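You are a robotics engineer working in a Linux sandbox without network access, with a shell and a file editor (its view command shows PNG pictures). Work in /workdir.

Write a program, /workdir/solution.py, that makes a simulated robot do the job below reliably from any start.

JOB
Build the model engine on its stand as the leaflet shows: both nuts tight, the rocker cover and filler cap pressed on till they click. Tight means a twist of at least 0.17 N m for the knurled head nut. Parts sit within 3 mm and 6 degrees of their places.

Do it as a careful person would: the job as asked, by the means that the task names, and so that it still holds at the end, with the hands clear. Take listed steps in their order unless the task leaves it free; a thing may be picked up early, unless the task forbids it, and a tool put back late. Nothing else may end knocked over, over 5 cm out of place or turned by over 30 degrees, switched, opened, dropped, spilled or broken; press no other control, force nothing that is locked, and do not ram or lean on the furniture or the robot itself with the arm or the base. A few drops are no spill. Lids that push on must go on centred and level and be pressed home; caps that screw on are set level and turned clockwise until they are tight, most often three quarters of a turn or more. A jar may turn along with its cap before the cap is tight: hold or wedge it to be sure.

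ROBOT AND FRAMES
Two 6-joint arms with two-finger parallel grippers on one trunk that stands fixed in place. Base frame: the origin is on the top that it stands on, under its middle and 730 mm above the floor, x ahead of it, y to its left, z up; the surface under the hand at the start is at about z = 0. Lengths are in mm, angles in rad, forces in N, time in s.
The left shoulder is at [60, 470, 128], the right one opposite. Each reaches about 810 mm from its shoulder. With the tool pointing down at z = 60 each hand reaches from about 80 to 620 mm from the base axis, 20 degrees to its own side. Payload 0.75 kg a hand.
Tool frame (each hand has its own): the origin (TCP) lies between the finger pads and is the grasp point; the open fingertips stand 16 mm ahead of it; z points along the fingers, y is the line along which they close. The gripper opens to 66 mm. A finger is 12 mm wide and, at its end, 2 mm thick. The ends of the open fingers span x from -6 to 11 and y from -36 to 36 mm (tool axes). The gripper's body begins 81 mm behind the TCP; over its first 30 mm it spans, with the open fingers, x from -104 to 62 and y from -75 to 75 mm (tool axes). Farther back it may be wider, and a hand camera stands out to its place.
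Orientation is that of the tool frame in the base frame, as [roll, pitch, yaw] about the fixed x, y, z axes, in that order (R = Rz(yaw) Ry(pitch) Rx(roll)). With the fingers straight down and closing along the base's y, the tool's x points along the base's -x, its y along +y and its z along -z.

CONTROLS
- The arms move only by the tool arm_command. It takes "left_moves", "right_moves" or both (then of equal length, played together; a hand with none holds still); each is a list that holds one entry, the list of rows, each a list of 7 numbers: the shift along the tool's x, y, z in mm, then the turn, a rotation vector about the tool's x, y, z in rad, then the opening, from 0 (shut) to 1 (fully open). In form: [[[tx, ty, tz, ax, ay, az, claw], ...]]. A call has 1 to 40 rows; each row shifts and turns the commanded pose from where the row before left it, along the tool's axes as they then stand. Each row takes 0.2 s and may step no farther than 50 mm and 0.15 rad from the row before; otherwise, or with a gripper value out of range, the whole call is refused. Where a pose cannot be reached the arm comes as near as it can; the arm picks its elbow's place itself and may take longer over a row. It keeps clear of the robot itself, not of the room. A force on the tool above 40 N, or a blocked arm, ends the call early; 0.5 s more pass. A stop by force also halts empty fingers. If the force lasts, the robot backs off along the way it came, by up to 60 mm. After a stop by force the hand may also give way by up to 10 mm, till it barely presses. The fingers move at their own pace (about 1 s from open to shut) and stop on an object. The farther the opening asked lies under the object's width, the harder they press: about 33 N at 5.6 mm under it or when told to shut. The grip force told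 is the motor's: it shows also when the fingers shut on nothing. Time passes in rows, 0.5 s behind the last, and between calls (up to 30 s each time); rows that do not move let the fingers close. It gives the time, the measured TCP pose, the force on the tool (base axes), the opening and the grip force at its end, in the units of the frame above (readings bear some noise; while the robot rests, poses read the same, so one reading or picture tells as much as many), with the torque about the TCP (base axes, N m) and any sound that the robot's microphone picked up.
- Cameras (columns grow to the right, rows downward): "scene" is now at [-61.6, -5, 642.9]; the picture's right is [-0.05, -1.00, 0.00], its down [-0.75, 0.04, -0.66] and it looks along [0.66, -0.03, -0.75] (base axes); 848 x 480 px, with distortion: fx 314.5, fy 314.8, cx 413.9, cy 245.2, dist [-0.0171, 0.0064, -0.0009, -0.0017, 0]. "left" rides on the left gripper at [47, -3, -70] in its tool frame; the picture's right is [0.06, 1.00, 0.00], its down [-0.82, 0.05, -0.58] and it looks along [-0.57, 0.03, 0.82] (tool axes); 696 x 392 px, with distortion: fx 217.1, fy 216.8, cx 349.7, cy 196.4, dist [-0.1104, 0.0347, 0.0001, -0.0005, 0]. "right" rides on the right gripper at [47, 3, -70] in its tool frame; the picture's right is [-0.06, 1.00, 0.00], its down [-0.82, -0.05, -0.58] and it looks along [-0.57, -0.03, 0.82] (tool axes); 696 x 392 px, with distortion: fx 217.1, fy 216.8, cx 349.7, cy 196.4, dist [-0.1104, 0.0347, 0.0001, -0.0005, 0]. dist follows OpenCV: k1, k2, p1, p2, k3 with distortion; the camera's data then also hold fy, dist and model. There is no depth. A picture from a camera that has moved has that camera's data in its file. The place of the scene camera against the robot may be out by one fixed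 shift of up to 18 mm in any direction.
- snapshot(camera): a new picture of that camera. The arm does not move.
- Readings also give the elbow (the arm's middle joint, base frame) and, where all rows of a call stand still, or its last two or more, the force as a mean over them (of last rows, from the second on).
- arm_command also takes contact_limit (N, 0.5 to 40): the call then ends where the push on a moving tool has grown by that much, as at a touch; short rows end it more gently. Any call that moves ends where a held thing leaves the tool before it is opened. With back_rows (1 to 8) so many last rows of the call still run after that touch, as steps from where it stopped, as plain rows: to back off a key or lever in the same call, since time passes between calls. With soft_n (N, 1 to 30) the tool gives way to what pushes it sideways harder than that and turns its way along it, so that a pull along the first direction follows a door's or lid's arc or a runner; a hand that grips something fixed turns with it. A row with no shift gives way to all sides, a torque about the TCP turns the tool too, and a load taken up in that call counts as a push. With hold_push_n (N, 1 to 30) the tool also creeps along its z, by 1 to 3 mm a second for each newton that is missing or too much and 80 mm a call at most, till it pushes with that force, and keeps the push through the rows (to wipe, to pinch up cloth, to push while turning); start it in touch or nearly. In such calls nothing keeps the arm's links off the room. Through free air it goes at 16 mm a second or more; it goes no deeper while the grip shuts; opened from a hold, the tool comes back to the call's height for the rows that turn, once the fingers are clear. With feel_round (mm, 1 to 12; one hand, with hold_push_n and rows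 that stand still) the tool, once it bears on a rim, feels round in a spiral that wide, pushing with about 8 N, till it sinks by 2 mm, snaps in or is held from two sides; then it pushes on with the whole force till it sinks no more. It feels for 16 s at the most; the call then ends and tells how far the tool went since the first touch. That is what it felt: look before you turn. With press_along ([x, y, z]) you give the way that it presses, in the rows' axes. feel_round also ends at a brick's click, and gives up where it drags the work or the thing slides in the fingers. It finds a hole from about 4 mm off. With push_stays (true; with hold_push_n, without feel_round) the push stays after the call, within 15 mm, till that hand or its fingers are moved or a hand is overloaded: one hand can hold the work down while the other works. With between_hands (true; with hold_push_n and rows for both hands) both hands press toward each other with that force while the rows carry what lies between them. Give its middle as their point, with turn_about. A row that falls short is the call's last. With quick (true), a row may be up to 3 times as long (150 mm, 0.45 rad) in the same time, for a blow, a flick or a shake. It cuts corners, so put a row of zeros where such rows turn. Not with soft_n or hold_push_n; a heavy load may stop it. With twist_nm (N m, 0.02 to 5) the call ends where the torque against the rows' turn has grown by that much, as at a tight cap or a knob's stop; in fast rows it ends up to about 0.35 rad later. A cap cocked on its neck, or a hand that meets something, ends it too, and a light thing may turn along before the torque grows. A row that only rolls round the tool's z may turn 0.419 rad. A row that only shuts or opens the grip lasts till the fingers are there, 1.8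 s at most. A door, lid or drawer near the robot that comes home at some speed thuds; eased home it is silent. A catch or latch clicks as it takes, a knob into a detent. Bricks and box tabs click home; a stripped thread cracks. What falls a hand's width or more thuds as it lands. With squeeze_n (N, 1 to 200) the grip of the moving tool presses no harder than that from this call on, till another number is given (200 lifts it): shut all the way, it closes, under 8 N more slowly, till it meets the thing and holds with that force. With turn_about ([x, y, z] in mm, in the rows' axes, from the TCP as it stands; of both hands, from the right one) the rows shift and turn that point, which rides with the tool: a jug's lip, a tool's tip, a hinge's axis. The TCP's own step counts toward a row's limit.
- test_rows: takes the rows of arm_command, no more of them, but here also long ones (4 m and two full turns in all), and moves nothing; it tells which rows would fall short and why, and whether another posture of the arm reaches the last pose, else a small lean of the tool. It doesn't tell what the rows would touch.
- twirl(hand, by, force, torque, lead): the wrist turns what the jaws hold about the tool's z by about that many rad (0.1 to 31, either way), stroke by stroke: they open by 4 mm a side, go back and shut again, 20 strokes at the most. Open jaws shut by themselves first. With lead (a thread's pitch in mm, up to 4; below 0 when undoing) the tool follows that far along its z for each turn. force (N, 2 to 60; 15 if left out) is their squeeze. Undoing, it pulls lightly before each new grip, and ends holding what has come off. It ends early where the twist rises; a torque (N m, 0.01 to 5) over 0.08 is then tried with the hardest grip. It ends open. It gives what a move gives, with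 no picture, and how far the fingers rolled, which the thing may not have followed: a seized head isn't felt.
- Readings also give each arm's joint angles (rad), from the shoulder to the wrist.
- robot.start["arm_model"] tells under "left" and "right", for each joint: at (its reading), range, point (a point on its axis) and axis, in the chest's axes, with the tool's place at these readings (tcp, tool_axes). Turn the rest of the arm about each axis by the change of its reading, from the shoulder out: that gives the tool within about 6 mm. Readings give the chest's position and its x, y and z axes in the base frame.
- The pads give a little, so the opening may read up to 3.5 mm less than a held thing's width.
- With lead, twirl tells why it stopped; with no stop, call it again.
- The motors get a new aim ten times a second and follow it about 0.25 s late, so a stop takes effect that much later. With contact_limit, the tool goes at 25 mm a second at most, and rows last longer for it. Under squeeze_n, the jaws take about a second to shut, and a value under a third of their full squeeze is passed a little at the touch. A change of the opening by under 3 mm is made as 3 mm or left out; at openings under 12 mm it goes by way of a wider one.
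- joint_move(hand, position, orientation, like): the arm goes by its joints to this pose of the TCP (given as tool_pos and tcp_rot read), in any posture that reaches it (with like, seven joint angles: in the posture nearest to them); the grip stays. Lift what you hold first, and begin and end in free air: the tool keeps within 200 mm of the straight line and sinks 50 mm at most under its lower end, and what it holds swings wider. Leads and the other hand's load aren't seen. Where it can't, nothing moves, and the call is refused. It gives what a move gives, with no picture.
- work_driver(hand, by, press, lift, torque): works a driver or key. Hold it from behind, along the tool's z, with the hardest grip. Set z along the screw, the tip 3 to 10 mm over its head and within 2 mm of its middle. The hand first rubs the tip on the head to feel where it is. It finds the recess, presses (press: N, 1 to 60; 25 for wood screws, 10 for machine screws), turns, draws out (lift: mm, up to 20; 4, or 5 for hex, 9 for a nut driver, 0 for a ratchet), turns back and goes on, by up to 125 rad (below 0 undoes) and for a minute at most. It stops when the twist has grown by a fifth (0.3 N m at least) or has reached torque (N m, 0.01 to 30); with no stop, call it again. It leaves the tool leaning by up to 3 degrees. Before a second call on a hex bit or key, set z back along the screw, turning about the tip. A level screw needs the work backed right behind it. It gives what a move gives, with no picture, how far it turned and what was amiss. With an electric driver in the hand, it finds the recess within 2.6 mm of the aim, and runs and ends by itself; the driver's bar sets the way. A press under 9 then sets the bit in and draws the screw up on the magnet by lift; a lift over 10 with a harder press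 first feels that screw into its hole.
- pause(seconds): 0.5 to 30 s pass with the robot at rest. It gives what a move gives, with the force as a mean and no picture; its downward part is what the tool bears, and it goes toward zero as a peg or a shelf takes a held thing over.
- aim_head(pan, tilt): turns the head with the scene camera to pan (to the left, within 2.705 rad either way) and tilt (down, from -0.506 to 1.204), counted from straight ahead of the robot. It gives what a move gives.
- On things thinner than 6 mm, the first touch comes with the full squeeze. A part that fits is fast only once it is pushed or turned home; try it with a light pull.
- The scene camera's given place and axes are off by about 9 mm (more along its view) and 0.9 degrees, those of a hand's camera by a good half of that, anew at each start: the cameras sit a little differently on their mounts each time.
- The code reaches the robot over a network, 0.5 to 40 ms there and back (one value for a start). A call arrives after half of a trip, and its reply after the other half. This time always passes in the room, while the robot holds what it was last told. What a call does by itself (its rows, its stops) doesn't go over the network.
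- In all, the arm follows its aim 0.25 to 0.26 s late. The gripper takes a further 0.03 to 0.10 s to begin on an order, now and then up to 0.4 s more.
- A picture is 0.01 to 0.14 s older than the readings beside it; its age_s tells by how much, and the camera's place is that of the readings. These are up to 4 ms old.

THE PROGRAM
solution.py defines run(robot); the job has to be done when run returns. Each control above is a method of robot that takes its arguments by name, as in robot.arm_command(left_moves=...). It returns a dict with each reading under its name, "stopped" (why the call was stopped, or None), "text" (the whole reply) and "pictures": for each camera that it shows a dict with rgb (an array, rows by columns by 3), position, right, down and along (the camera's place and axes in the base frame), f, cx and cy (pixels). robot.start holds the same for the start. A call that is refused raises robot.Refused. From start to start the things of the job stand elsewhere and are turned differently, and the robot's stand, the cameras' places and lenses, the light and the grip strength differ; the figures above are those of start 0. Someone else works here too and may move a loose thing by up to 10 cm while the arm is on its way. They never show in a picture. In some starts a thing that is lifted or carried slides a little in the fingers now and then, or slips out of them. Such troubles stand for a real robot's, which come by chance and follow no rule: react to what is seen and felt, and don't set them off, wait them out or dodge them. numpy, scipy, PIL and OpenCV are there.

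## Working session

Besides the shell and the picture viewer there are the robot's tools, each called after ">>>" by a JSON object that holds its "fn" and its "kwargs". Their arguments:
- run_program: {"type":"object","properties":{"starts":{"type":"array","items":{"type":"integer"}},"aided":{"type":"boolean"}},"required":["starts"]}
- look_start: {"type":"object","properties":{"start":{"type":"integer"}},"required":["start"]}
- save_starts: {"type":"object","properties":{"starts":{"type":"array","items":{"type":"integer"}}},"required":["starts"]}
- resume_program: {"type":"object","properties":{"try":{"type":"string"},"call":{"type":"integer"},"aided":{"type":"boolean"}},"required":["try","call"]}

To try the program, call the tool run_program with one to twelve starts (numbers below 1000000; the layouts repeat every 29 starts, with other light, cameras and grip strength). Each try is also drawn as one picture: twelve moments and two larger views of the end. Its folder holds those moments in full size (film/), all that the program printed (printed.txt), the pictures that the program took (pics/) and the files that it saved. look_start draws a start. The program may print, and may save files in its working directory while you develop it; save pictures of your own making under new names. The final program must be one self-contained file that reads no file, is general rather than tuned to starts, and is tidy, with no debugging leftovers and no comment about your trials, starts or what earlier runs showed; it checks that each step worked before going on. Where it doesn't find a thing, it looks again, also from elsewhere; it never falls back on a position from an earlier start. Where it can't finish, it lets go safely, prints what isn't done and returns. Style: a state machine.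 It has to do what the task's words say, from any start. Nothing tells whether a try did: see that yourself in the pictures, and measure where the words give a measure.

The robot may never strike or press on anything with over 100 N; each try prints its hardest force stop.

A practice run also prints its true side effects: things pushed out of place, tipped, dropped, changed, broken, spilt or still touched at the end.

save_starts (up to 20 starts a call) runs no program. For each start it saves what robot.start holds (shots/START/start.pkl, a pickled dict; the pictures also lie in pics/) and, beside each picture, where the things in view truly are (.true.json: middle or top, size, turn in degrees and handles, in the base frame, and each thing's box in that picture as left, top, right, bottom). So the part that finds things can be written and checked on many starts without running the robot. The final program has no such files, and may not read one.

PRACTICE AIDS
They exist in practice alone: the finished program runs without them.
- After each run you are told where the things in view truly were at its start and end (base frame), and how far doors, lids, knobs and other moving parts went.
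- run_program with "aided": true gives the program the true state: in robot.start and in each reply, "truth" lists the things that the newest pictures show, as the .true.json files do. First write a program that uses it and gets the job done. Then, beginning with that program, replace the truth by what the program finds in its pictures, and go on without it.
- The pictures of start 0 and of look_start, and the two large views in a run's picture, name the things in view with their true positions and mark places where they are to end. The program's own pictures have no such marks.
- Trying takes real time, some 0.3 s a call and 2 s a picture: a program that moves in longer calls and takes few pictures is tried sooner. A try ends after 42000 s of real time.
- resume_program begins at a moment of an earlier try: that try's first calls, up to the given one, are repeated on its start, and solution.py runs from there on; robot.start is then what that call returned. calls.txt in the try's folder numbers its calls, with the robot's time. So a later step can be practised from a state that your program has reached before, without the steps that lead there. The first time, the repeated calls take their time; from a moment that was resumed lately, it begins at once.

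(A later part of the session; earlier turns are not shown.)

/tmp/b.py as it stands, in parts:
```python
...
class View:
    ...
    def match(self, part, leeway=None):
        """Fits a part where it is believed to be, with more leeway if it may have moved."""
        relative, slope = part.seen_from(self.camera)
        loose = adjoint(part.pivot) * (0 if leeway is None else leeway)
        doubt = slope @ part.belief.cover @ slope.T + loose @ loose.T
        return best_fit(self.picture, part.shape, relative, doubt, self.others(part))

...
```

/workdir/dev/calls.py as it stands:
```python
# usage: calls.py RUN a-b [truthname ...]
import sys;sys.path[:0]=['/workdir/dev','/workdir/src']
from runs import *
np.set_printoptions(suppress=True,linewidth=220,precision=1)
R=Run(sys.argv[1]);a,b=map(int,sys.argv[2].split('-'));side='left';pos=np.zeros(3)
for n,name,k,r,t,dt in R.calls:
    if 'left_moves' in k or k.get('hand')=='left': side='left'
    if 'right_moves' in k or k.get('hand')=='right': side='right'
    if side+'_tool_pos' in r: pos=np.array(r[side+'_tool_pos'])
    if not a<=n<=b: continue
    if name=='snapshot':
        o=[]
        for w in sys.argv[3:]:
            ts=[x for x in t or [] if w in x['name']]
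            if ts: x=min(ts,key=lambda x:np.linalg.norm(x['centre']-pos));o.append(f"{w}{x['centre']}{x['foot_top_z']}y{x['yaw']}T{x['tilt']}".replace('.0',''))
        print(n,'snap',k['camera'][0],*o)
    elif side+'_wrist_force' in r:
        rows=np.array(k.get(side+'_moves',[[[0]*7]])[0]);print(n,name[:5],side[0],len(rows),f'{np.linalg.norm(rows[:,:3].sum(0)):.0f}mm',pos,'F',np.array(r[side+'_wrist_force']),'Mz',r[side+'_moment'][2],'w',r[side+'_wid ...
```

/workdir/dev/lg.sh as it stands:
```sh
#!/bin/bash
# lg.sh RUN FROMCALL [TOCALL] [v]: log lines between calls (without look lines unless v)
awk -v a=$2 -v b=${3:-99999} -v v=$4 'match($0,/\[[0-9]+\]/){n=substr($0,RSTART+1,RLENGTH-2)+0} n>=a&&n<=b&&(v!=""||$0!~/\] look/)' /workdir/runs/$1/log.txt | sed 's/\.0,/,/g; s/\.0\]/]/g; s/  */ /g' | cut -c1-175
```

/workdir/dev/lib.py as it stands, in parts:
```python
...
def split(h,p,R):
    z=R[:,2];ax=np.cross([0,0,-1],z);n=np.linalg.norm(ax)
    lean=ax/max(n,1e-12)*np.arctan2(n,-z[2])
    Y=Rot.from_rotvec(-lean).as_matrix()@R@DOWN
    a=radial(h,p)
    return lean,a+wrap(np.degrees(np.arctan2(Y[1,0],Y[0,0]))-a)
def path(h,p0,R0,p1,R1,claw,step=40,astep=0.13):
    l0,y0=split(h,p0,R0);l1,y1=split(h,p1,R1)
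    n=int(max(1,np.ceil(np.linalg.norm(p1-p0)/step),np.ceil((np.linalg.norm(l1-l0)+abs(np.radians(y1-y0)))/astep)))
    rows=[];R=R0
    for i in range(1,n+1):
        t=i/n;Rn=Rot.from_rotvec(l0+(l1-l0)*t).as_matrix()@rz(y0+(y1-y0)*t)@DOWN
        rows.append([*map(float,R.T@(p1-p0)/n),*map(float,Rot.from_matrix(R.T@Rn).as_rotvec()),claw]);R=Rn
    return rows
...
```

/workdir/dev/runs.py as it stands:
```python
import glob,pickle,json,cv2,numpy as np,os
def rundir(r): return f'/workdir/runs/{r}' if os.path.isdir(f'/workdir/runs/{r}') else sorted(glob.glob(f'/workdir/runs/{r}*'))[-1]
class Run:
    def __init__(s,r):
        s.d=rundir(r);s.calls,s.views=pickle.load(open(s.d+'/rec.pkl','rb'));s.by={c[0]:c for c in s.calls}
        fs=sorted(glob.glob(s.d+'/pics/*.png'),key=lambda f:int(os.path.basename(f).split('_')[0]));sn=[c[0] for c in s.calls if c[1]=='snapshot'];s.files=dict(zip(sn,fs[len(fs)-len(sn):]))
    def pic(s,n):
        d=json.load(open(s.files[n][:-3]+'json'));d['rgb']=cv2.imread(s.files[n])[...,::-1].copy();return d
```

```bash
cd /workdir && dev/lg.sh 051_start310 80 300 v | grep -v sink | cut -c1-200 | head -150
```

```text
 [83] look r stand:189,0.69,1.1 gasket:137,0.77,0.3
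== [83] t=154 real=226 CHOOSE radiator me [339. -27.2 38.9] z8.9 y65.8 T0.4 | true [339, -29, 70] [9, 130] y66.0 T0
== [83] t=154 real=226 PICK radiator me [451.8 286.1 54.2] z9.2 y90.1 T0.1 | true [452, 283, 54] [9, 99] y-90.0 T0
 move radiator left cost 2.8 mounts True lean [40, 40] goal [ 302.4 -108.4 25.3] T0
 [86] look l diator:89,0.80,2.5 block:193,0.80,1.6 gasket:208,0.83,0.8
 [88] look l diator:125,0.70,0.5 block:136,0.78,0.8 gasket:158,0.84,0.7
 [90] look l diator:125,0.65,0.7 block:54,0.84,0.8 gasket:98,0.85,0.8
 [94] look l diator:105,0.70,1.7 gasket:99,0.85,0.2
 [96] look l diator:111,0.74,4.3 gasket:134,0.86,0.2
== [96] t=171 real=250 INSERT radiator me [452.1 286.9 76.5] z31.5 y90.6 T1.7 | true [452, 284, 76] [31, 121] y-90.0 T1
 [98] look l diator:76,0.91,0.6 stand:33,0.73,0.4
 [100] look l diator:71,0.91,0.4 stand:57,0.79,0.6
 [101] look s diator:83,0.61,0.5 stand:238,0.85,1.2 block:197,0.87,0.3 gasket:224,0.90,0.2 head:302,0.87,0.1 cover:120,0.87,0.5
 [103] look l diator:69,0.92,0.4 stand:64,0.81,0.5
 align [0. 0. 0.] [-1.2 0.4 0. ] -0.1 5.4
 [105] look l diator:64,0.89,0.5 stand:67,0.72,0.2 head:290,0.68,0.9
 align [0. 0. 0.] [-0.5 -0.1 0. ] -0.3 3.7
 [111] look l diator:41,0.70,2.2 stand:70,0.75,0.1 head:279,0.65,0.6
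 end 0.2 [-3.3 -8. -0. ] 0.1
 [112] look l diator:41,0.74,1.1 stand:69,0.74,0.1 head:279,0.65,0.4
 rim -10.2 [-2.8 -6.7 -0. ] -> -10.2 [-2.8 -6.7 -0. ] -1.3
 [114] look s diator:54,0.89,2.6 stand:244,0.87,0.5 block:147,0.87,0.3 gasket:224,0.90,0.1 head:297,0.87,0.1 cover:120,0.87,0.5
 [115] look l diator:65,0.85,2.6 stand:34,0.68,0.3 head:280,0.72,0.8
 [117] look l diator:55,0.85,1.2 stand:49,0.76,0.2 head:282,0.67,0.5
 align [0.5 0. 0. ] [0.5 1. 0. ] -0.2 5.7
 [119] look l diator:53,0.84,0.5 stand:48,0.74,0.2 head:280,0.65,0.7
 align [0.5 0. 0. ] [ 0.9 -0.1 -0. ] -0.3 3.0
 [131] look l diator:37,0.82,2.4 stand:53,0.74,0.1 head:250,0.61,0.2
 end 1.5 [4. 9.1 0. ] 6.6
 [132] look l diator:26,0.77,0.6 stand:53,0.73,0.1 head:250,0.62,0.1
 rim -8.7 [3.9 8.9 0. ] -> -8.7 [3.9 8.9 0. ] -1.4
 [134] look s diator:52,0.92,1.5 stand:226,0.87,0.8 block:148,0.86,0.3 gasket:224,0.89,0.1 head:302,0.87,0.1 cover:120,0.88,0.5
 [135] look l diator:64,0.64,1.1 stand:27,0.70,0.3 head:247,0.63,0.2
 [137] look l diator:54,0.75,1.4 stand:39,0.75,0.2 head:255,0.60,0.4
 align [0. 0.8 0. ] [-0.5 0.8 0. ] 0.5 2.0
 [140] look l diator:43,0.69,0.8 stand:37,0.79,0.2 head:253,0.58,0.4
 rim -0.6 [ 0.2 -2. -0. ] -> -0.4 [ 0.2 -1.9 -0. ] -1.4
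 [142] look s diator:56,0.84,1.0 stand:214,0.85,0.5 block:178,0.85,0.3 gasket:224,0.89,0.1 head:302,0.87,0.1 cover:120,0.85,0.5
 [143] look l diator:53,0.66,0.4 stand:27,0.74,0.3 head:252,0.61,0.6
 [145] look l diator:51,0.72,0.6 stand:35,0.69,0.2 head:240,0.60,0.2
 align [ 0. -0.8 0. ] [-0. 0.9 0. ] 0.1 4.1
 [147] look l diator:47,0.73,0.4 stand:32,0.74,0.2 head:234,0.58,0.2
 align [ 0. -0.8 0. ] [ 0.1 -1.2 -0. ] -0.2 4.2
 [150] look l diator:44,0.75,0.3 stand:34,0.78,0.3 head:220,0.59,0.2
 rim -0.3 [-0.4 -5.4 -0. ] -> -0.2 [-0.4 -5.3 -0. ] -1.4
 [152] look s diator:88,0.55,0.8 stand:200,0.83,0.3 block:177,0.85,0.3 gasket:224,0.89,0.1 head:302,0.87,0.1 cover:120,0.86,0.4
 [153] look l diator:48,0.65,1.1 stand:22,0.80,0.4 head:221,0.59,0.7
 [155] look l diator:56,0.76,0.9 stand:31,0.73,0.2 head:240,0.59,0.9
 align [0.5 0.8 0. ] [-0.6 0.5 0. ] -0.1 5.0
 [157] look l diator:46,0.68,0.4 stand:35,0.72,0.4 head:244,0.60,0.1
 align [0.5 0.8 0. ] [ 0.8 1.3 -0. ] -0.2 5.0
 [160] look l diator:44,0.70,0.3 stand:38,0.74,0.1 head:232,0.58,0.1
 rim -0.6 [ 0.4 -2. -0. ] -> -0.4 [ 0.5 -1.9 -0. ] -1.4
 [162] look s diator:90,0.69,1.6 stand:202,0.83,0.5 block:198,0.85,0.3 gasket:224,0.90,0.1 head:302,0.87,0.1 cover:120,0.84,0.4
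 [163] look l diator:50,0.70,0.5 stand:22,0.69,0.2 head:222,0.60,0.5
 [165] look l diator:53,0.76,0.5 stand:33,0.73,0.3 head:240,0.60,0.1
 align [0.2 0. 0. ] [-0.3 -0.4 0. ] 0.1 4.0
 [168] look l diator:43,0.73,0.3 stand:37,0.76,0.1 head:229,0.59,0.2
 rim -0.3 [-1. -3.3 0. ] -> -0.2 [-1. -3.3 0. ] -1.4
 [170] look s diator:90,0.69,0.9 stand:213,0.80,0.3 block:186,0.85,0.3 gasket:224,0.89,0.1 head:302,0.87,0.1 cover:120,0.87,0.4
 [171] look l diator:51,0.69,0.7 stand:22,0.80,0.4 head:227,0.60,0.6
 [173] look l diator:60,0.71,0.4 stand:33,0.73,0.3 head:245,0.61,0.6
 align [-1.8 -0.2 0. ] [-1.2 0.5 0. ] -0.0 5.7
 [175] look l diator:54,0.73,1.1 stand:38,0.72,0.1 head:247,0.61,0.3
 align [-1.8 -0.2 0. ] [-0.9 0.8 0. ] -0.1 2.1
 [177] look l diator:60,0.69,0.4 stand:33,0.71,0.2 head:240,0.60,0.6
 align [-1.8 -0.2 0. ] [-2.2 0.7 0. ] 0.1 6.7
 [179] look l diator:61,0.68,0.3 stand:33,0.72,0.1 head:240,0.63,0.3
 align [-1.8 -0.2 0. ] [-1.3 0.4 0. ] -0.1 5.5
 [182] look l diator:54,0.81,0.9 stand:38,0.77,0.1 head:225,0.61,0.3
 rim -0.2 [-2.2 -2.9 0. ] -> -0.1 [-2.2 -2.9 0. ] -1.3
 [184] look s diator:87,0.65,0.6 stand:204,0.83,0.4 block:179,0.85,0.3 gasket:224,0.88,0.1 head:302,0.86,0.1 cover:120,0.86,0.4
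 [185] look l diator:56,0.76,0.3 stand:22,0.86,0.4 head:220,0.59,0.7
 [187] look l diator:50,0.76,0.3 stand:29,0.73,0.2 head:242,0.60,0.1
 align [ 1.2 -1. 0. ] [ 0.3 -1.8 0. ] 0.2 6.0
 [189] look l diator:47,0.74,0.4 stand:34,0.76,0.4 head:246,0.60,0.4
 align [ 1.2 -1. 0. ] [ 1. 0.5 -0. ] -0.2 5.1
 [191] look l diator:46,0.75,0.1 stand:30,0.73,0.1 head:235,0.60,0.6
 align [ 1.2 -1. 0. ] [ 0.3 -3. 0. ] -0.1 3.9
 [193] look l diator:48,0.78,0.2 stand:31,0.78,0.1 head:246,0.63,0.4
 align [ 1.2 -1. 0. ] [ 1.6 -1.3 -0. ] 0.0 4.9
 [196] look l diator:40,0.75,1.0 stand:34,0.77,0.2 head:225,0.59,0.2
 rim -0.5 [-0.1 -4.4 0. ] -> -0.3 [-0.1 -4.3 0. ] -1.3
 [198] look s diator:86,0.67,0.5 stand:213,0.83,0.3 block:184,0.85,0.3 gasket:224,0.89,0.1 head:302,0.87,0.1 cover:120,0.88,0.3
 [199] look l diator:49,0.72,0.4 stand:22,0.76,0.4 head:212,0.60,0.8
 [201] look l diator:50,0.78,0.8 stand:32,0.75,0.3 head:235,0.59,0.2
 align [-1.2 -1.2 0. ] [-1.7 0.7 0. ] -0.0 5.1
 [203] look l diator:51,0.81,0.5 stand:30,0.75,0.1 head:232,0.59,0.1
 align [-1.2 -1.2 0. ] [-1. 0.2 0. ] -0.1 5.0
 [205] look l diator:50,0.80,0.4 stand:28,0.75,0.2 head:225,0.59,0.2
 align [-1.2 -1.2 0. ] [-2.4 -1.4 0. ] 0.2 5.3
 [207] look l diator:50,0.79,0.6 stand:31,0.76,0.3 head:231,0.57,0.5
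 align [-1.2 -1.2 0. ] [-1.2 -0. 0. ] -0.0 3.6
 [210] look l diator:39,0.82,0.6 stand:32,0.86,0.3 head:224,0.57,0.4
 rim -0.6 [-0.9 -4.3 0. ] -> -0.3 [-0.9 -4.1 0. ] -1.4
 [212] look s diator:86,0.57,0.9 stand:213,0.77,0.5 block:170,0.85,0.3 gasket:224,0.89,0.1 head:302,0.87,0.1 cover:120,0.86,0.3
 [213] look l diator:50,0.73,0.4 stand:22,0.82,0.2 head:209,0.59,0.5
 [215] look l diator:42,0.80,0.6 stand:31,0.82,0.2 head:246,0.61,0.3
 align [1.8 0.5 0. ] [ 1.4 0.6 -0. ] 0.3 5.1
 [218] look l diator:39,0.79,0.5 stand:33,0.85,0.5 head:232,0.57,0.1
 rim -0.5 [ 0.4 -3.4 0. ] -> -0.3 [ 0.4 -3.2 0. ] -1.5
 [220] look s diator:89,0.67,1.2 stand:199,0.83,0.6 block:166,0.85,0.3 gasket:224,0.89,0.1 head:302,0.87,0.1 cover:120,0.87,0.3
 [221] look l diator:47,0.77,0.3 stand:24,0.83,0.3 head:219,0.58,0.6
Setback: the radiator would not go onto its seat
== [221] t=273 real=537 RECOVER radiator me [ 302.4 -111. 89.1] z44.1 y65.7 T1.6 | true [302, -113, 89] [44, 134] y-114.0 T4
== [223] t=276 real=540 INSERT radiator me [ 303.4 -111. 104.1] z59.1 y65.9 T1.6 | true [302, -113, 89] [44, 134] y-114.0 T4
 [225] look l diator:67,0.69,0.7 head:210,0.63,0.2
 [226] look s stand:229,0.81,0.4 block:252,0.87,0.3 gasket:224,0.90,0.1 head:302,0.87,0.1 cover:120,0.87,0.3
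 [228] look l diator:68,0.74,0.5
 [230] look l diator:57,0.75,0.4 stand:22,0.76,0.3 head:236,0.61,0.6
 [231] look s diator:84,0.58,0.9 stand:204,0.87,0.3 block:190,0.85,0.3 gasket:224,0.89,0.1 head:302,0.87,0.1 cover:120,0.88,0.3
 [233] look l diator:52,0.79,0.8 stand:29,0.78,0.2 head:235,0.60,0.5
 align [0. 0. 0.] [-0.3 0.2 -0. ] -0.1 5.1
 [236] look l diator:38,0.80,0.7 stand:33,0.79,0.4 head:227,0.57,0.4
 rim -0.3 [-0. -3.9 0. ] -> -0.2 [-0. -3.8 0. ] -1.5
 [238] look s diator:86,0.67,1.1 stand:203,0.85,0.4 block:163,0.86,0.3 gasket:224,0.89,0.1 head:302,0.87,0.1 cover:120,0.88,0.3
 [239] look l diator:49,0.76,0.4 stand:23,0.80,0.0 head:225,0.60,0.5
 [241] look l diator:42,0.82,0.5 stand:27,0.79,0.3 head:228,0.60,0.2
 align [ 0.5 -0.2 0. ] [-0.7 -1.7 0. ] -0.2 5.1
 [243] look l diator:42,0.79,0.3 stand:29,0.85,0.2 head:239,0.59,0.3
 align [ 0.5 -0.2 0. ] [ 0.6 0.4 -0. ] 0.1 4.8
 [246] look l diator:38,0.79,0.4 stand:32,0.85,0.2 head:230,0.59,0.4
 rim -0.5 [ 0. -3. 0.] -> -0.3 [ 0. -2.9 0. ] -1.5
 [248] look s diator:87,0.67,1.0 stand:201,0.84,0.3 block:168,0.86,0.3 gasket:224,0.89,0.1 head:302,0.87,0.1 cover:120,0.88,0.2
 [249] look l diator:48,0.75,0.5 stand:22,0.75,0.3 head:214,0.60,0.5
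 [251] look l diator:56,0.76,0.3 stand:24,0.84,0.3 head:231,0.59,0.5
 align [ 0. -0.8 0. ] [-0.8 -1.1 0. ] 0.3 7.0
 [253] look l diator:43,0.80,0.4 stand:29,0.83,0.2 head:235,0.59,0.5
 align [ 0. -0.8 0. ] [ 0.7 0.6 -0. ] 0.1 5.3
 [255] look l diator:40,0.80,0.4 stand:31,0.86,0.2 head:230,0.59,0.3
 align [ 0. -0.8 0. ] [ 0.2 -0.7 0. ] -0.4 2.5
 [257] look l diator:37,0.77,0.4 stand:32,0.86,0.3 head:222,0.57,0.3
 rim -0.4 [-0.2 -2.5 0. ] -> -0.2 [-0.1 -2.4 0. ] -1.6
 [259] look s diator:90,0.66,1.5 stand:199,0.84,0.6 block:175,0.87,0.3 gasket:224,0.90,0.1 head:302,0.87,0.1 cover:120,0.90,0.2
 [260] look l diator:49,0.75,0.4 stand:22,0.84,0.5 head:201,0.59,0.7
 [262] look l diator:50,0.82,0.5 stand:29,0.82,0.3 head:229,0.61,0.9
 align [-1. -0.5 0. ] [-0.5 -0.7 0. ] 0.2 4.4
 [265] look l diator:37,0.81,0.5 stand:32,0.85,0.3 head:223,0.59,0.2
 rim -0.5 [-1.2 -3.9 0. ] -> -0.3 [-1.1 -3.7 0. ] -1.5
 [267] look s diator:87,0.68,1.0 stand:202,0.82,0.6 block:161,0.86,0.3 gasket:224,0.88,0.0 head:302,0.87,0.1 cover:120,0.89,0.2
 [268] look l diator:49,0.79,0.2 stand:22,0.83,0.5 head:216,0.58,0.5
 [270] look l diator:50,0.81,0.4 stand:32,0.81,0.1 head:231,0.59,0.4
 align [-0.5 1.2 0. ] [-1.2 2.5 -0. ] -0.3 4.8
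 [272] look l diator:49,0.82,0.4 stand:33,0.83,0.2 head:231,0.59,0.3
 align [-0.5 1.2 0. ] [-1. 1.9 -0. ] -0.1 4.8
 [276] look l diator:37,0.79,0.3 stand:34,0.85,0.2 head:222,0.57,0.2
 rim -0.6 [-0.3 -3. 0. ] -> -0.4 [-0.3 -2.7 0. ] -1.5
 [278] look s diator:86,0.66,1.0 stand:193,0.85,0.5 block:165,0.87,0.3 gasket:224,0.89,0.1 head:302,0.87,0.1 cover:120,0.89,0.2
 [279] look l diator:48,0.77,0.5 stand:24,0.75,0.1 head:213,0.58,0.3
 [281] look l diator:51,0.84,0.4 stand:27,0.77,0.3 head:221,0.60,0.1
```

```bash
cd /workdir && python3 dev/calls.py 051_start310 92-290 radiator stand | grep snap | cut -c1-150 | awk 'NR<14 || NR%3==0'; for r in 033_start112 033_start113 036_start127 040_start119 042_start152 042_start165 041_start143 041_start127 041_start149 030_start113; do echo $r $(tail -2 runs/$r/log.txt | head -1 | cut -c1-150); done
```

```text
94 snap l radiator[452, 283, 54][9, 100]y-90T1 stand[339, -29, 70][9, 130]y66T0
96 snap l radiator[452, 284, 76][31, 121]y-90T1 stand[339, -29, 70][9, 130]y66T0
98 snap l radiator[301, -109, 108][63, 154]y-115T1 stand[339, -29, 70][9, 130]y66T0
100 snap l radiator[302, -109, 92][46, 137]y-115T1 stand[339, -29, 70][9, 130]y66T0
101 snap s radiator[302, -109, 92][46, 137]y-115T1 stand[339, -29, 70][9, 130]y66T0
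103 snap l radiator[301, -110, 85][40, 130]y-114T0 stand[339, -29, 70][9, 130]y66T0
105 snap l radiator[302, -110, 84][39, 129]y-115T0 stand[339, -29, 70][9, 130]y66T0
111 snap l radiator[301, -114, 70][25, 116]y-114T6 stand[339, -29, 70][9, 130]y66T0
112 snap l radiator[301, -114, 70][25, 116]y-114T6 stand[339, -29, 70][9, 130]y66T0
114 snap s radiator[301, -115, 90][44, 135]y-114T5 stand[339, -29, 70][9, 130]y66T0
115 snap l radiator[301, -115, 90][45, 135]y-114T5 stand[339, -29, 70][9, 130]y66T0
117 snap l radiator[303, -110, 85][40, 131]y-114T2 stand[339, -29, 70][9, 130]y66T0
119 snap l radiator[303, -111, 82][37, 128]y-114T1 stand[339, -29, 70][9, 130]y66T0
132 snap l radiator[301, -114, 70][25, 116]y-114T6 stand[339, -30, 70][9, 130]y66T0
137 snap l radiator[301, -112, 82][37, 128]y-113T2 stand[339, -30, 70][9, 130]y66T0
143 snap l radiator[301, -114, 88][42, 133]y-113T2 stand[339, -30, 70][9, 130]y66T0
150 snap l radiator[301, -116, 80][35, 125]y-115T4 stand[339, -30, 70][9, 130]y66T0
155 snap l radiator[301, -111, 85][40, 131]y-114T2 stand[339, -30, 70][9, 130]y66T0
162 snap s radiator[302, -113, 91][46, 137]y-115T4 stand[339, -30, 70][9, 130]y66T0
168 snap l radiator[301, -114, 80][35, 125]y-114T3 stand[339, -30, 70][9, 130]y66T0
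173 snap l radiator[301, -110, 86][40, 131]y-114T2 stand[339, -30, 70][9, 130]y66T0
179 snap l radiator[300, -111, 85][40, 131]y-114T2 stand[339, -30, 70][9, 130]y66T0
185 snap l radiator[300, -113, 89][44, 135]y-114T2 stand[339, -30, 70][9, 130]y66T0
191 snap l radiator[302, -114, 84][38, 129]y-114T2 stand[339, -30, 70][9, 130]y66T0
198 snap s radiator[301, -114, 90][45, 135]y-115T2 stand[339, -30, 70][9, 130]y66T0
203 snap l radiator[301, -111, 85][40, 130]y-114T2 stand[339, -30, 70][9, 130]y66T0
210 snap l radiator[301, -115, 80][35, 125]y-114T3 stand[339, -30, 70][9, 130]y66T0
215 snap l radiator[303, -111, 85][40, 131]y-113T3 stand[339, -30, 70][9, 130]y66T0
221 snap l radiator[302, -113, 89][44, 134]y-114T4 stand[339, -30, 70][9, 130]y66T0
228 snap l radiator[300, -110, 110][65, 155]y-114T2 stand[339, -30, 70][9, 130]y66T0
233 snap l radiator[302, -111, 85][40, 131]y-114T2 stand[339, -30, 70][9, 130]y66T0
239 snap l radiator[302, -113, 90][45, 135]y-113T3 stand[339, -30, 70][9, 130]y66T0
246 snap l radiator[302, -113, 80][34, 125]y-114T4 stand[339, -30, 70][9, 130]y66T0
251 snap l radiator[301, -112, 87][42, 132]y-113T3 stand[339, -30, 70][9, 130]y66T0
257 snap l radiator[302, -114, 80][34, 125]y-114T3 stand[339, -30, 70][9, 130]y66T0
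262 snap l radiator[301, -111, 84][39, 129]y-114T3 stand[339, -30, 70][9, 130]y66T0
268 snap l radiator[301, -114, 90][45, 135]y-113T3 stand[339, -30, 70][9, 130]y66T0
276 snap l radiator[302, -113, 80][34, 125]y-114T4 stand[339, -30, 70][9, 130]y66T0
281 snap l radiator[301, -111, 86][40, 131]y-114T3 stand[339, -30, 70][9, 130]y66T0
287 snap l radiator[299, -114, 89][44, 135]y-114T4 stand[339, -30, 70][9, 130]y66T0
033_start112 The engine is built.
033_start113 Given up (the gasket is out of reach). Not done: gasket, head
036_start127 Given up (the gasket is out of reach). Not done: gasket, head, nut, nut, rocker cover, filler cap, exhaust stack, air cleaner
040_start119 The engine is built.
042_start152 Given up (the rocker cover would not go onto its seat). Not done: rocker cover, filler cap, exhaust stack, air cleaner
042_start165 Given up (no head was found). Not done: head, nut, nut, rocker cover, filler cap, exhaust stack, air cleaner
041_start143 Given up (no head was found). Not done: head, nut, nut, rocker cover, filler cap, exhaust stack, air cleaner
041_start127 The engine is built.
041_start149 The engine is built.
030_start113 Given up (injected drop). Not done: radiator, oil filter, block, piston, piston, piston, piston, gasket, head, nut, nut, rocker cover, filler cap, exh
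```

```bash
cd /workdir && cat > /tmp/g.py <<'E'
import sys,glob,os,re,numpy as np
np.set_printoptions(suppress=True,linewidth=250,precision=1)
vec=lambda s:np.array(list(map(float,s.split())))[:2]
pairs=[]
for d in sorted(glob.glob('/workdir/runs/0[345]*')):
    if not os.path.exists(d+'/log.txt') or int(os.path.basename(d)[:3]) in (30,31,32,33,34,44,45,46,47,48,49): continue
    seq=[];name=None
    def fl():
        if sum(s[1] is not None for s in seq)>=2: print(os.path.basename(d)[:3]+os.path.basename(d)[9:],name,' '.join(f'{a}'+(f'd{r-a}h{h}' if r is not None else 'IN') for a,r,h in seq)[:330])
        for x,y in zip(seq,seq[1:]):
            if x[1] is not None and y[1] is not None and abs(x[2])<2 and abs(y[2])<2: pairs.append((x[1]-x[0],y[1]-y[0]))
    a=None
    for l in open(d+'/log.txt'):
        m=re.match(r'== \[(\d+)\] \S+ \S+ (\w+) (.*?) me',l)
        if m:
            if a is not None: seq.append((a,None,0));a=None
            if m[2]=='PICK': fl();seq=[];name=m[3]
        m=re.match(r'\s+align \[.*?\] \[(.*?)\]',l)
        if m: a=vec(m[1])
        m=re.match(r'\s+rim (\S+) \[(.*?)\]',l)
        if m and a is not None: seq.append((a,vec(m[2]),float(m[1])));a=None
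    fl()
P=np.array(pairs);print(len(P),np.corrcoef(P[:,0].ravel(),P[:,1].ravel())[0,1],P.std())
E
python3 /tmp/g.py | sed 's/  */ /g'
```

```text
036123 gasket [ 0.2 -0.7]d[ 0.5 -0.6]h0.5 [-0.5 -0.4]d[ 0. -0.5]h4.7 [0.7 0.3]d[ 1. -0.6]h3.0 [-0.4 0.8]d[0.7 0.8]h6.5 [-1.4 -0.2]d[-0.3 0.9]h0.8 [ 1.3 -0.5]IN
036127 block [-0.2 -0.5]d[-0.3 -0.6]h0.5 [-0.3 0.2]d[-1.2 0.6]h0.9 [1. 0.4]IN
036127 piston [0.2 0.5]d[-1.8 6.2]h-8.9 [-0.4 -0.9]d[-0.1 -2.7]h0.8 [ 1.1 -0.5]IN
037122 radiator [-0.9 0.1]d[ 4.9 -0.7]h-10.1 [-0.4 -0.4]d[ 4.4 -0.2]h-9.8 [ 0.5 -0.3]IN
038122 block [0.6 0.6]d[-0.4 1.3]h1.6 [-0.6 -0.3]d[-0.5 4.4]h1.5 [0.6 0.2]d[1. 0.6]h2.0 [ 0.8 -1.2]d[1.8 0.2]h0.9 [0.1 0.7]IN
039121 filler cap [-0.8 0.3]d[3.9 3.9]h-8.4 [ 0.9 -0.2]IN [0.5 0.5]d[ 0. -0.2]h0.7 [-1. -0.2]d[ 0. -0.2]h0.2 [-0.3 -0.2]d[-0.1 0.1]h-0.2 [ 0.3 -0.5]d[0.1 0. ]h0.0 [-0.7 1.3]d[-0.2 -0.4]h0.1 [1.8 0.3]d[-0.1 -0.2]h0.0 [ 0.1 -0.9]d[-0.1 -0.2]h-0.0 [0.7 1.9]d[-0.3 -0.8]h-0.1 [ 1.1 -0.6]d[ 0.5 -0.7]h0.0 [-1.4 -1. ]d[0. 0.1]h0.2 [0.4 0.6]d[0. 0.
039132 nut [-0.1 0.7]d[ 0.3 -0.4]h0.4 [ 0.8 -0.9]d[1.9 2.5]h1.1 [-0.2 -0.4]IN
040124 filler cap [ 0.4 -0.2]d[0.6 0.6]h3.1 [-0.4 -0. ]d[1.2 1.2]h-6.8 [0.1 1.6]d[ 0.6 -0.5]h-6.9 [ 0.3 -1. ]d[1.1 0.3]h-0.7
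040125 nut [0.2 0.8]d[1.1 1.5]h1.9 [0.8 1.8]d[0.6 0.5]h0.4 [0.5 1.4]d[0.7 0.8]h0.4 [0.4 0.6]IN
040125 rocker cover [3.8 3.6]d[5.7 8.8]h6.8 [3.7 5.1]d[3.8 4.5]h7.1 [3.2 6. ]d[3.7 4.7]h11.0 [3. 3.9]d[6.8 8.8]h6.9 [3.6 5.4]d[3.3 4.4]h6.9 [3.1 4.7]d[5.7 8.2]h6.6 [2.7 3.9]d[5.8 8.8]h6.8 [3.6 4.2]d[3.4 4.1]h6.9
040125 rocker cover [2.7 4.1]d[4.9 7.2]h6.3 [3.6 4.7]d[5.4 7.7]h6.3 [3.4 4.1]d[5.5 2.6]h4.5 [3.4 3.8]d[6.7 9.2]h5.9
040133 gasket [ 0.2 -0.3]d[-0.6 -0.6]h-7.6 [-0.9 0.2]d[ 0.7 -0.8]h-4.6 [0.5 1.4]d[-1.5 1.4]h1.6 [ 0.7 -0.2]IN
040140 radiator [ 0.5 -0.4]d[ 6.3 -7.7]h0.1 [ 0.4 -0.3]d[ 4.7 -6.4]h-10.0 [0.6 1.9]IN
040140 block [-0.3 0.3]d[-1. 2.1]h1.2 [ 0.1 -0.2]d[-1.8 3.9]h1.8 [2. 0.4]d[-1.5 2.6]h1.2 [-1.4 -0.8]d[-0.9 1.3]h0.6 [0.6 1. ]d[-0.7 1.4]h0.8 [ 0.5 -1.5]IN
041127 nut [-0.4 0.6]d[0.1 1.6]h1.5 [ 0.9 -0.5]d[1.1 0.4]h0.3 [-0.1 0.2]IN
042152 rocker cover [-1.8 1. ]d[0.6 0.9]h9.0 [-1.3 2.9]d[1. 1.3]h9.0 [-0. 3.]d[1.4 1.2]h8.8 [-1. 3.7]d[1.8 2.2]h9.0
042152 rocker cover [-0.9 0.1]d[ 0.1 -0.1]h7.7 [ 1. -0.5]d[ 0.6 -0.4]h7.5 [ 0.8 -0. ]d[ 0.5 -0.4]h7.6 [-0.2 1.5]d[ 0. -0.2]h7.5 [-0.4 0.1]d[0.2 0. ]h7.6 [-0. -0.5]d[0.3 0.1]h7.6 [ 2.2 -0.7]d[ 0.4 -0.1]h7.4 [0.2 0.4]d[ 0.2 -0.2]h7.4
042152 rocker cover [-0.9 2.3]d[1.3 1.6]h8.2 [-1.8 3.2]d[1.3 1.4]h8.3 [-2.4 3.1]d[1.2 1.4]h8.1 [-2.1 2.5]d[0.6 0.7]h8.1 [-1.1 2.9]d[0.9 1.1]h8.4 [-0.8 2.9]d[1. 1.]h8.1 [-0.1 1.1]d[1.3 1.1]h8.2 [-2.1 3.1]d[1.1 1.1]h8.3
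042153 block [ 0.4 -0.1]d[ 0.1 -3.2]h-58.1 [ 0.2 -0.1]d[-0.2 -2.2]h-58.4 [-0.1 0.1]d[ 0.6 -3. ]h-57.8 [-0.8 -0.6]d[ 1.2 -1.7]h-57.6 [0.3 0.9]d[ 0.3 -3.6]h-57.6 [-1. 0.7]d[ 2. -3.2]h-56.5 [-4.1 7.3]d[-2. 3.]h1.8 [-14.3 -12.3]d[-35.7 -3.4]h-19.1 [-0. -2.2]d[0.3 4. ]h-59.4 [ 2.1 -0.4]d[-2. 2.3]h-58.8 [0.7 0.4]d[-1.4 0.3]h-56.4 [-1. 
042153 block [-0.6 0.5]d[1. 1.5]h-56.1 [0.1 0.3]d[ 0.5 -0.5]h-56.2 [-0.3 -0.8]d[ 0.1 -2.1]h1.4 [1.4 0.4]d[-0.9 3.2]h-56.7 [ 1. -0.7]d[-0.2 -1.5]h1.1 [-1.8 -0.1]d[ 0.8 -2.7]h1.4 [-0.2 2.3]d[ 0.4 -0.7]h-57.3 [0.6 1.5]d[-0.2 1.3]h-56.9 [ 0.4 -2.2]d[ 0.9 -1.3]h1.2 [-0.8 -0.8]d[1.2 1. ]h-56.8 [-0.2 0.4]d[ 0.5 -1. ]h-56.3 [0.2 0. ]d[-0.5 -0
042153 block [ 0.3 -0.4]d[-0.3 -3.4]h-57.1 [-0.5 0.6]d[ 1. -3.]h-57.1 [0.2 0.7]d[ 0. -3.8]h-57.0 [-0.6 -0.8]d[ 0.6 -1.9]h-57.2 [ 1.4 -0.7]d[-1.4 -1.7]h-56.7 [-1.2 -0.2]d[ 0.8 -2.8]h-57.0 [0.6 0.9]d[-0.6 0.3]h1.7 [ 0.2 -2.1]d[ 0.1 -1.2]h-57.0 [2.1 0.4]d[-2.1 -1.3]h-57.5 [-1. 2.3]d[ 0.2 -0.8]h2.0 [ 1. -0.1]d[-0.5 -1.7]h-57.9 [0.1 0. ]d[-
042168 nut [-0.6 0.7]d[ 0.1 -0.1]h-3.1 [ 0.2 -0. ]d[-0.3 0.5]h-3.0 [-0.7 -0.4]d[0.4 0.8]h-3.1 [1.4 0.1]d[-0.2 0.8]h1.7 [-0. -0.6]IN
050202 radiator [ 0.2 -0.6]d[ 1.3 -0.5]h-2.5 [-0.8 0.3]d[-0.1 -4.8]h-1.1 [1. 0.7]IN
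050231 radiator [ 0.3 -0.1]d[-1.4 -1.7]h-3.5 [-0.2 0.8]d[-1.8 -4.6]h-3.4 [-0.5 -0.6]d[ -5.4 -13.1]h-4.2 [1.1 1. ]d[ -8.3 -11.7]h-4.4 [ 0.6 -0.7]d[ -7.4 -11.3]h-4.8 [-1.8 0.6]d[ -8.1 -17.6]h-4.6 [ 0.5 -1.7]d[ -3.8 -11.7]h-4.5 [-1.2 -0.2]d[ -5.4 -11.7]h-4.7 [1.6 0.1]d[ -7.6 -14.8]h-4.1 [0.6 1.4]d[ -6.5 -16.8]h-4.2 [ 0. -0.2]d[-4. -9.2]h-4.9 [
050239 nut [-0.4 0.8]d[1.9 0.4]h0.8 [ 0.5 -0.5]d[2.6 1.2]h0.4 [-1.2 -0.1]IN
051310 radiator [-0.5 -0.1]d[-2.3 -6.6]h-10.2 [ 0.9 -0.1]d[3. 9.]h-8.7 [-0.5 0.8]d[ 0.7 -2.8]h-0.6 [ 0.1 -1.2]d[-0.5 -4.2]h-0.3 [0.8 1.3]d[-0.4 -3.3]h-0.6 [-0.3 -0.4]d[-0.7 -2.9]h-0.3 [-1.3 0.4]d[-0.9 -3.3]h-0.2 [ 1.6 -1.3]d[-1.7 -3.1]h-0.5 [-1.2 -0. ]d[ 0.3 -4.3]h-0.6 [1.4 0.6]d[-1. -4.]h-0.5 [-0.3 0.2]d[ 0.3 -4.1]h-0.3 [0.6 0.4]d[-0.6 -3.4
46 0.6007254690484262 1.9835699781512781
```

```bash
cd /workdir && cat src/j_plan.py
```

```text
from i_finding import *
# ----------------------------------------------------------------------------
# Room for the hand, and ways through the air
# ----------------------------------------------------------------------------

PARKED = {'left': pose((270, 380, 230), DOWN), 'right': pose((300, -400, 230), DOWN)}


class Relief:
    """The height of everything on the table, in cells of 1 mm, widened by several margins."""

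    CORNER, CELLS = np.array([-100.0, -700.0]), (850, 1400)
    MARGINS = (1, 3, 7, 14)
    CLUTTER, MAST = lattice((250, 400), (-700, 700), [150]), 55 * ring(12) + 700 * Z

    def __init__(self, world, *without, reserved=()):
        board = [lattice(*np.outer(BOARD_HALF, (-1, 1)), [BOARD_TOP]), self.CLUTTER] + FIXTURES.pieces()
        pieces = [apply(world.board.world, corners) for corners in board] + ROBOT.pieces() + [self.MAST, *reserved]
        pieces += [apply(part.world, corners) for part in {world.stand, world.leaflet, *world.present()} - {*without}
                   for corners in part.kind.shape.pieces() if not (part.mounted and part.name == 'gasket')]
        heights = np.zeros(self.CELLS, np.int16)
        for corners in sorted(pieces, key=lambda corners: corners[:, 2].max()):
            hull = cv2.convexHull((corners[:, 1::-1] - self.CORNER[::-1]).round().astype(np.int32))
            cv2.fillConvexPoly(heights, hull, round(corners[:, 2].max()))
        self.maps = [cv2.dilate(heights, cv2.getStructuringElement(cv2.MORPH_ELLIPSE, (2 * m + 1,) * 2))
                     for m in self.MARGINS]

    def cells(self, points):
        cells = np.clip((points[..., :2] - self.CORNER + 0.5).astype(int), 0, np.array(self.CELLS) - 1)
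        return cells[..., 0], cells[..., 1]

    def room(self, points, shyness=1.0):
        """The widest margin that the points keep; shyness is the share of it that they need below them too."""
        cells = self.cells(points)
        for margin, heights in zip(self.MARGINS[::-1], self.maps[::-1]):
            if (points[..., 2] - shyness * margin > heights[cells] - 0.6).all():
                return margin
        return 0

    def clearance(self, points):
        """How far points lie from the nearest thing that stands on the board or the table."""
        bare = self.maps[0] < BOARD_TOP + 3
        return cv2.distanceTransform(bare.astype(np.uint8), cv2.DIST_L2, 5)[self.cells(points)]


def awkwardness(arm, relief, tool, rise, points):
    """A cost for working at a pose and coming to it from above; infinite where that can't be done."""
    if tool[2, 2] > -0.6 or abs(tool[2, 1]) > 0.35:
        return np.inf
    strain = arm.strain(pose(rise * Z) @ tool)
    if strain > 1:
        return np.inf
    strain = max(strain, arm.strain(tool))
    room = relief.room(apply(tool, points) + 3 * Z, np.clip((TIP - points[:, 2] - 8) / 40, 0, 1))
    if strain > 1 or not room:
        return np.inf
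    return 2 * strain ** 2 + 3 / room + 0.1 * abs(arm.tool.motors_for(tool)[5]) + 3 * abs(tool[2, 1])


def lifted(arm, tool, height=0):
    """The pose raised to a height, and drawn in towards the shoulder as far as it takes to reach it."""
    tool = pose(max(height - tool[2, 3], 0) * Z) @ tool
    wrist = apply(tool, -arm.linkage.links[2] * Z) - arm.linkage.shoulder
    beyond = length(wrist[:2]) - np.sqrt(max((arm.WRIST_REACH - 0.5) ** 2 - wrist[2] ** 2, 0))
    return pose(-max(beyond, 0) * unit(wrist * (1, 1, 0))) @ tool


def leaned(arm, tool, point):
    """The pose leant outward about a point of the tool, as far as it takes to reach it with a little to spare."""
    pivot, wrist = apply(tool, [point, -arm.linkage.links[2] * Z])
    beyond = max(length(wrist - arm.linkage.shoulder) - arm.WRIST_REACH + 4, 0)
    lever = cross(wrist - pivot, unit(wrist - arm.linkage.shoulder))
    return pose(pivot, rot(-beyond * lever / (lever @ lever))) @ pose(-pivot) @ tool


def air_way(arm, relief, goal, points):
    """Motor angles that go up as far as needed, across and down to the goal."""
    here, best = arm.tool.world, None
    lowest = min(here[2, 3], goal[2, 3], 300)
    if length((goal - here)[:2, 3]) > 40:
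        lowest = max(lowest, 80 - (points @ here[2, :3]).min())
    for height in np.arange(lowest, 330, 25):
        up, over = lifted(arm, here, height), lifted(arm, goal, height)
        shares = np.linspace(0, 1, 6)
        rise = [arm.tool.motors_for(blend(here, up, s)) for s in shares]
        fall = [arm.tool.motors_for(blend(over, goal, s)) for s in shares]
        way = np.vstack([rise[:-1], np.linspace(rise[-1], fall[0], 50), fall[1:]])
        tools = np.array([arm.tool.world_at(q) for q in way])
        rooms = [relief.room(apply(tool, points)) for tool in tools[5:-5]]
        cost = np.mean(1 / (np.array(rooms) + 0.01)) + height / 5000
        if best is None or cost < best[0]:
            best = cost, way, tools
        if min(rooms) == relief.MARGINS[-1]:
            break
    _, way, tools = best
    steps = np.array([twist_of(inverse(a) @ b) for a, b in zip(tools, tools[1:])])
    rows = np.r_[0, np.cumsum(np.maximum(length(steps[:, :3]) / 40, length(steps[:, 3:]) / 0.13) + 1e-6)]
    ticks = np.arange(int(rows[-1]) + 3)
    ticks = np.cumsum(np.minimum(np.minimum(ticks + 1, ticks[::-1] + 0.4), 2.4))
    return np.array([np.interp(ticks / ticks[-1] * rows[-1], rows, q) for q in way.T]).T


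def fly(world, arm, goal):
    """Takes a hand, with what it holds, through the air to a pose."""
    held = next((part for part in world.present() if part.parent is arm.tool), None)
    points = hand_points(round(max(arm.width, arm.opening)))
    if held:
        points = np.vstack([points, apply(held.local, held.kind.shape.filling(10))])
    arm.follow(air_way(arm, Relief(world, held), goal, points), 1)


def park(world, but=None):
    for arm in world.arms:
        if arm is not but and length((arm.tool.world - PARKED[arm.side])[:3, 3]) > 45:
            fly(world, arm, PARKED[arm.side])


def viewpoint(world, place, lowest=85, unlike=(), subject=None):
    """An arm and a pose from which its camera sees a place from close by, and not from where it was seen before."""
    options, relief = [], Relief(world)
    screens = [(part.kind.shape, inverse(part.world)) for part in world.present()
               if part is not subject and length(part.middle - place) < 160]
    around = place + 12 * ring(6)
    for arm in world.arms:
        for turn, lean, height in lattice((0, -50, 50, -100, 100, -140, 140), (0, 20, 35), lowest + np.r_[0, 30, 80]):
            axes = rot(bearing(place - arm.linkage.shoulder) * Z) @ rot(-lean * DEG * Y) @ rot(turn * DEG * Z) @ DOWN
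            tool = lifted(arm, pose(place + height * Z - axes @ (-0.15 * height, 0, height) * (1, 1, 0), axes))
            eye = (tool @ arm.camera.local)[:3, 3]
            cost = awkwardness(arm, relief, tool, 0, hand_points(WIDEST) + 15 * Z) + length(eye - place) / 50
            cost += lean / 60 + length((tool - arm.tool.world)[:3, 3]) / 700 + abs(turn) / 300
            cost += sum(3 * shape.hides(apply(into, around), apply(into, eye), 0).mean() for shape, into in screens)
            cost += sum(5 * max(0.7 - length(unit(eye - place) - unit(old - place)), 0) for old in unlike)
            options.append((cost, arm, tool))
    options.sort(key=lambda option: option[0])
    return next(((arm, tool) for cost, arm, tool in options if cost < np.inf and arm.may_go(tool)), (None, None))


def visit(world, place, *focus, **how):
    """Looks at a place with a hand's camera; gives nothing where none can get there."""
    arm, tool = viewpoint(world, place, **how)
    if arm:
        park(world, arm)
        arm.opening = WIDEST
        fly(world, arm, tool)
        return world.look(arm, *focus)


# ----------------------------------------------------------------------------
# Planning how to take a part and where to put it
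# ----------------------------------------------------------------------------


@dataclass(eq=False)
class Grasp:
    tool: np.ndarray    # the tool's pose in the part's frame
    cost: float


def grasps_of(kind, leans):
    """The hand leans about the line of closing; beyond 30 degrees it takes a part by the very tips."""
    grasps = []
    for lean in np.multiply(leans, DEG):
        depth = (kind.pinch - kind.lowest - 5 * abs(np.sin(lean))) / np.cos(lean) if abs(lean) < 31 * DEG else 5.0
        tool = pose(kind.pinch * Z, DOWN @ rot(lean * Y)) @ pose((-2.5, 0, depth - TIP))
        seen_end_on = kind.height > 50 and 15 * DEG < lean < 45 * DEG
        grasps.append(Grasp(tool, 3 * abs(lean) + 2 * seen_end_on))
    return grasps


def opening_for(kind):
    return min(kind.width + (10 if kind.name == 'head' else 14), WIDEST)


@dataclass
class Move:
    """A part's way from one pose to another in one grip."""
    cost: float = np.inf
    part: Part = None
    arm: Arm = None
    grasp: Grasp = None
    start: np.ndarray = None
    goal: np.ndarray = None
    mounts: bool = False


def cheapest(moves):
    return min([Move(), *moves], key=lambda move: move.cost)


class Planner:
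    def __init__(self, world, part, seat=None):
        self.world, self.part, self.kind, self.seat = world, part, part.kind, seat
        self.relief = Relief(world, part)
        self.grasps = grasps_of(part.kind, (0, 10, -10, 20, -20, 30, -30) + (40, -40) * (part.kind.ways == 2))

    def easiest(self, arm, grasp, choices, opening, rise):
        """Of some poses of the part, each with a cost of its own, the easiest in a grasp."""
        best = np.inf, None
        for cost, place in choices:
            if cost + 0.25 < best[0]:
                cost += awkwardness(arm, self.relief, place @ grasp.tool, rise, hand_points(opening))
                if cost < best[0] and arm.may_go(place @ grasp.tool):
                    best = cost, place
        return best

    def takings(self, start, grasps):
        """The ways to pick the part up from a pose."""
        if self.kind.ways == ROUND and abs(start[2, 2]) < 0.99:
            start = start @ spin(bearing(start[2]))
        choices = [(0, start @ turn) for turn in self.kind.alike]
        for arm, grasp in product(self.world.arms, grasps):
            cost, place = self.easiest(arm, grasp, choices, opening_for(self.kind), 40)
            if cost < np.inf:
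                yield Move(cost, self.part, arm, grasp, place)

    @cached_property
    def mountings(self):
        kind = self.kind
        choices = [(0, self.seat @ pose(kind.rest * Z) @ turn) for turn in kind.alike]
        return {(arm, grasp): self.easiest(arm, grasp, choices, kind.width + 7, kind.depth - kind.rest + 13)
                for arm, grasp in product(self.world.arms, self.grasps)}

    def direct(self, start):
        moves = []
        for move in self.takings(start, self.grasps):
            cost, goal = self.mountings[move.arm, move.grasp]
            moves.append(replace(move, cost=move.cost + cost + move.grasp.cost, goal=goal, mounts=True))
        return cheapest(moves)

    def free_places(self, reserved):
        places, relief = apply(self.world.board.world, BOARD_GRID), Relief(self.world, self.part, reserved=reserved)
        to_edge = (BOARD_HALF - np.abs(BOARD_GRID[:, :2])).min(1)
        room, chosen = np.minimum(relief.clearance(places), to_edge + 10) - self.kind.size, []
        while len(chosen) < 8 and room.max() > (28 if len(chosen) > 3 else 8):
            chosen.append(places[room.argmax()])
            room[length(places - chosen[-1]) < 75] = 0
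        return chosen

    def resting(self, place, tilt):
        """The part's poses at a place, with a tilt, for all headings."""
        axes = rot(tilt * Y)
        tilted = pose(-(self.kind.shape.corners @ axes.T)[:, 2].min() * Z - axes[0, 2] * self.kind.pinch * X, axes)
        return [pose(place) @ spin(heading * DEG) @ tilted for heading in range(0, 360, 15)]

    def set_down(self, takings, choices):
        choices, best = sorted(choices, key=lambda choice: choice[0]), Move()
        for move in takings:
            if move.cost < best.cost:
                cost, goal = self.easiest(move.arm, move.grasp, choices, opening_for(self.kind), 40)
                if goal is not None:
                    cost += sum(4 * (1 + (end @ move.grasp.tool)[2, 2]) for end in (move.start, goal))
                    best = cheapest([best, replace(move, cost=move.cost + cost, goal=goal)])
        return best

    def detour(self, *reserved):
        """A move that stands the part up where it can be mounted from, or else lays it where it can be stood up."""
        kind, places = self.kind, self.free_places(reserved)
        round_grasps = grasps_of(kind, np.arange(-180, 180, 7.5))
        takings = list(self.takings(self.part.world, round_grasps if kind.ways == ROUND else self.grasps))
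        foot = length(kind.shape.corners[kind.shape.corners[:, 2] < 1, :2]).min()
        slack = min(0.35 * np.arctan2(foot, kind.height / 2), 15 * DEG)
        upright = []
        for place in places:
            onward = self.direct(pose(place) @ spin(bearing(self.seat[:3, 0]))).cost
            for share in (0, 0.5, -0.5, 1, -1) if kind.ways == ROUND else [0]:
                upright += [(onward + 1.5 * abs(share) + length(place - self.part.middle) / 600, goal)
                            for goal in self.resting(place, share * slack)]
        move = self.set_down(takings, upright)
        if move.cost < 9 or kind.ways != ROUND:
            return move
        halfway = grasps_of(kind, (45, -45))
        lying = [(2 * cheapest(self.takings(goal, halfway)).cost, goal) for place in places
                 for goal in self.resting(place, 90 * DEG)]
        laid = self.set_down(takings, lying + [(cost, goal @ spin(np.pi)) for cost, goal in lying])
        return cheapest([move, replace(laid, cost=laid.cost + 6)])

    def next_move(self):
        if tilt_of(self.part.world) < 7 * DEG:
            move = self.direct(self.part.world)
            if move.cost < 6 or self.kind.has_holder:
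                return move
            return cheapest([move, self.detour()])
        return self.detour()


FINGERTIP = np.array([2.5, WIDEST / 2 + 2, TIP])


def piston_push(world, mouth):
    """An arm, its axes and the fingertip with which it can go down a bore."""
    relief, options = Relief(world), []
    for arm, side, lean, heading in product(world.arms, (-1, 1), (0, 12, -12), range(0, 360, 15)):
        tip, axes = FINGERTIP * (1, side, 1), mouth[:3, :3] @ rot(heading * DEG * Z) @ DOWN @ rot(lean * DEG * Y)
        tool = pose(mouth[:3, 3] - axes @ tip, axes)
        travel = twist_of(inverse(arm.tool.world) @ tool)
        cost = awkwardness(arm, relief, pose(5 * Z) @ tool, 25, hand_points(WIDEST)) + abs(lean) / 10
        options.append((cost + length(travel[:3]) / 400 + length(travel[3:]) / 8, arm, axes, tip))
    cost, arm, axes, tip = min(options, key=lambda option: option[0])
    return arm if cost < np.inf else None, axes, tip


def over_nut(seat, roll):
    """The tool's pose for turning a nut, with the fingertips about as high as the valve gear."""
    return seat @ pose((6 + TIP) * Z) @ spin(roll) @ pose(NIL, DOWN)


def outward(arm, seat):
    return bearing(seat[:3, 3] - arm.linkage.shoulder) - bearing(seat[:3, 0])


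def turning_strain(arm, seat):
    return arm.strain(pose(10 * Z) @ over_nut(seat, outward(arm, seat)))


class StandPlanner:
    """Plans a small shift of the stand, where the large parts and the nuts could not be reached on it otherwise."""

    SHIFTS, TURNS = np.vstack([r * ring(24) for r in (20, 30, 42, 60, 80)]), (0, 12, -12, 24, -24, 36, -36)
    BULK, SUPPORTS = STAND.shape.filling(10), np.vstack([0.9 * STAND.shape.corners[:8:2], NIL])

    def __init__(self, world):
        self.world, self.start, self.needs = world, world.stand.world, []
        self.small = [part for part in world.present() if part.kind.ways == ROUND]
        self.relief = Relief(world, world.stand, *self.small)
        for part in world.present():
            if part.kind.host == 'stand' and part.kind.ways != ROUND:
                planner, over = Planner(world, part), pose(part.kind.seats[0]) @ pose((part.kind.depth + 15) * Z)
                self.needs.append([(move.arm, over @ turn @ move.grasp.tool) for turn in part.kind.alike
                                   for move in planner.takings(part.world, planner.grasps)])

    def strain(self, place):
        nuts = [min(turning_strain(arm, place @ pose((x, 0, HEAD_TOP))) for arm in self.world.arms) for x in STUDS]
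        return max(nuts + [min(arm.strain(place @ tool) for arm, tool in need) for need in self.needs if need])

    def stays_level(self, place):
        """Neither its feet nor its middle may come up to the board's edge, from either side."""
        before, after = (np.array([self.world.edge_near(point)[1] for point in apply(end, self.SUPPORTS)])
                         for end in (self.start, place))
        return (after * np.sign(before) > np.minimum(np.abs(before), (12, 12, 12, 12, 40)) - 1).all()

    def swept(self, place):
        return np.vstack([apply(blend(self.start, place, share), self.BULK) for share in (0.5, 1)])

    def in_the_way(self, place):
        swept = self.swept(place)[:, None, :2]
        return [part for part in self.small if length(part.middle - place[:3, 3]) < 200
                and length(swept - apply(part.world, part.kind.shape.corners)[:, :2]).min() < 9]

    def next_move(self, bearable):
        """The shift, or first the move of a small part that is in its way; none while the strain is bearable."""
        world, now, choices = self.world, self.strain(self.start), []
        if now < bearable:
            return Move()
        for shift, turn in product(self.SHIFTS, self.TURNS):
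            goal = pose(self.start[:3, 3] + shift, rot(turn * DEG * Z) @ self.start[:3, :3])
            room = self.stays_level(goal) and self.relief.room(self.swept(goal) + 6 * Z, 0)
            if room >= 7 and (after := self.strain(goal)) < min(now - 0.1, 0.9):
                choices.append((4 * after ** 2 + length(shift) / 40 + abs(turn) / 25 + 7 / room
                                + 3 * (len(self.in_the_way(goal)) + (length(shift) > 45) + (abs(turn) > 25)), goal))
        planner = Planner(world, world.stand)
        planner.relief = Relief(world)
        takings = list(planner.takings(self.start, planner.grasps))
        planner.relief = self.relief
        move = planner.set_down(takings, choices)
        if move.arm and (obstacles := self.in_the_way(move.goal)):
            return Planner(world, obstacles[0], move.goal @ pose(STUD_TOP * Z)).detour(self.swept(move.goal))
        return move
```

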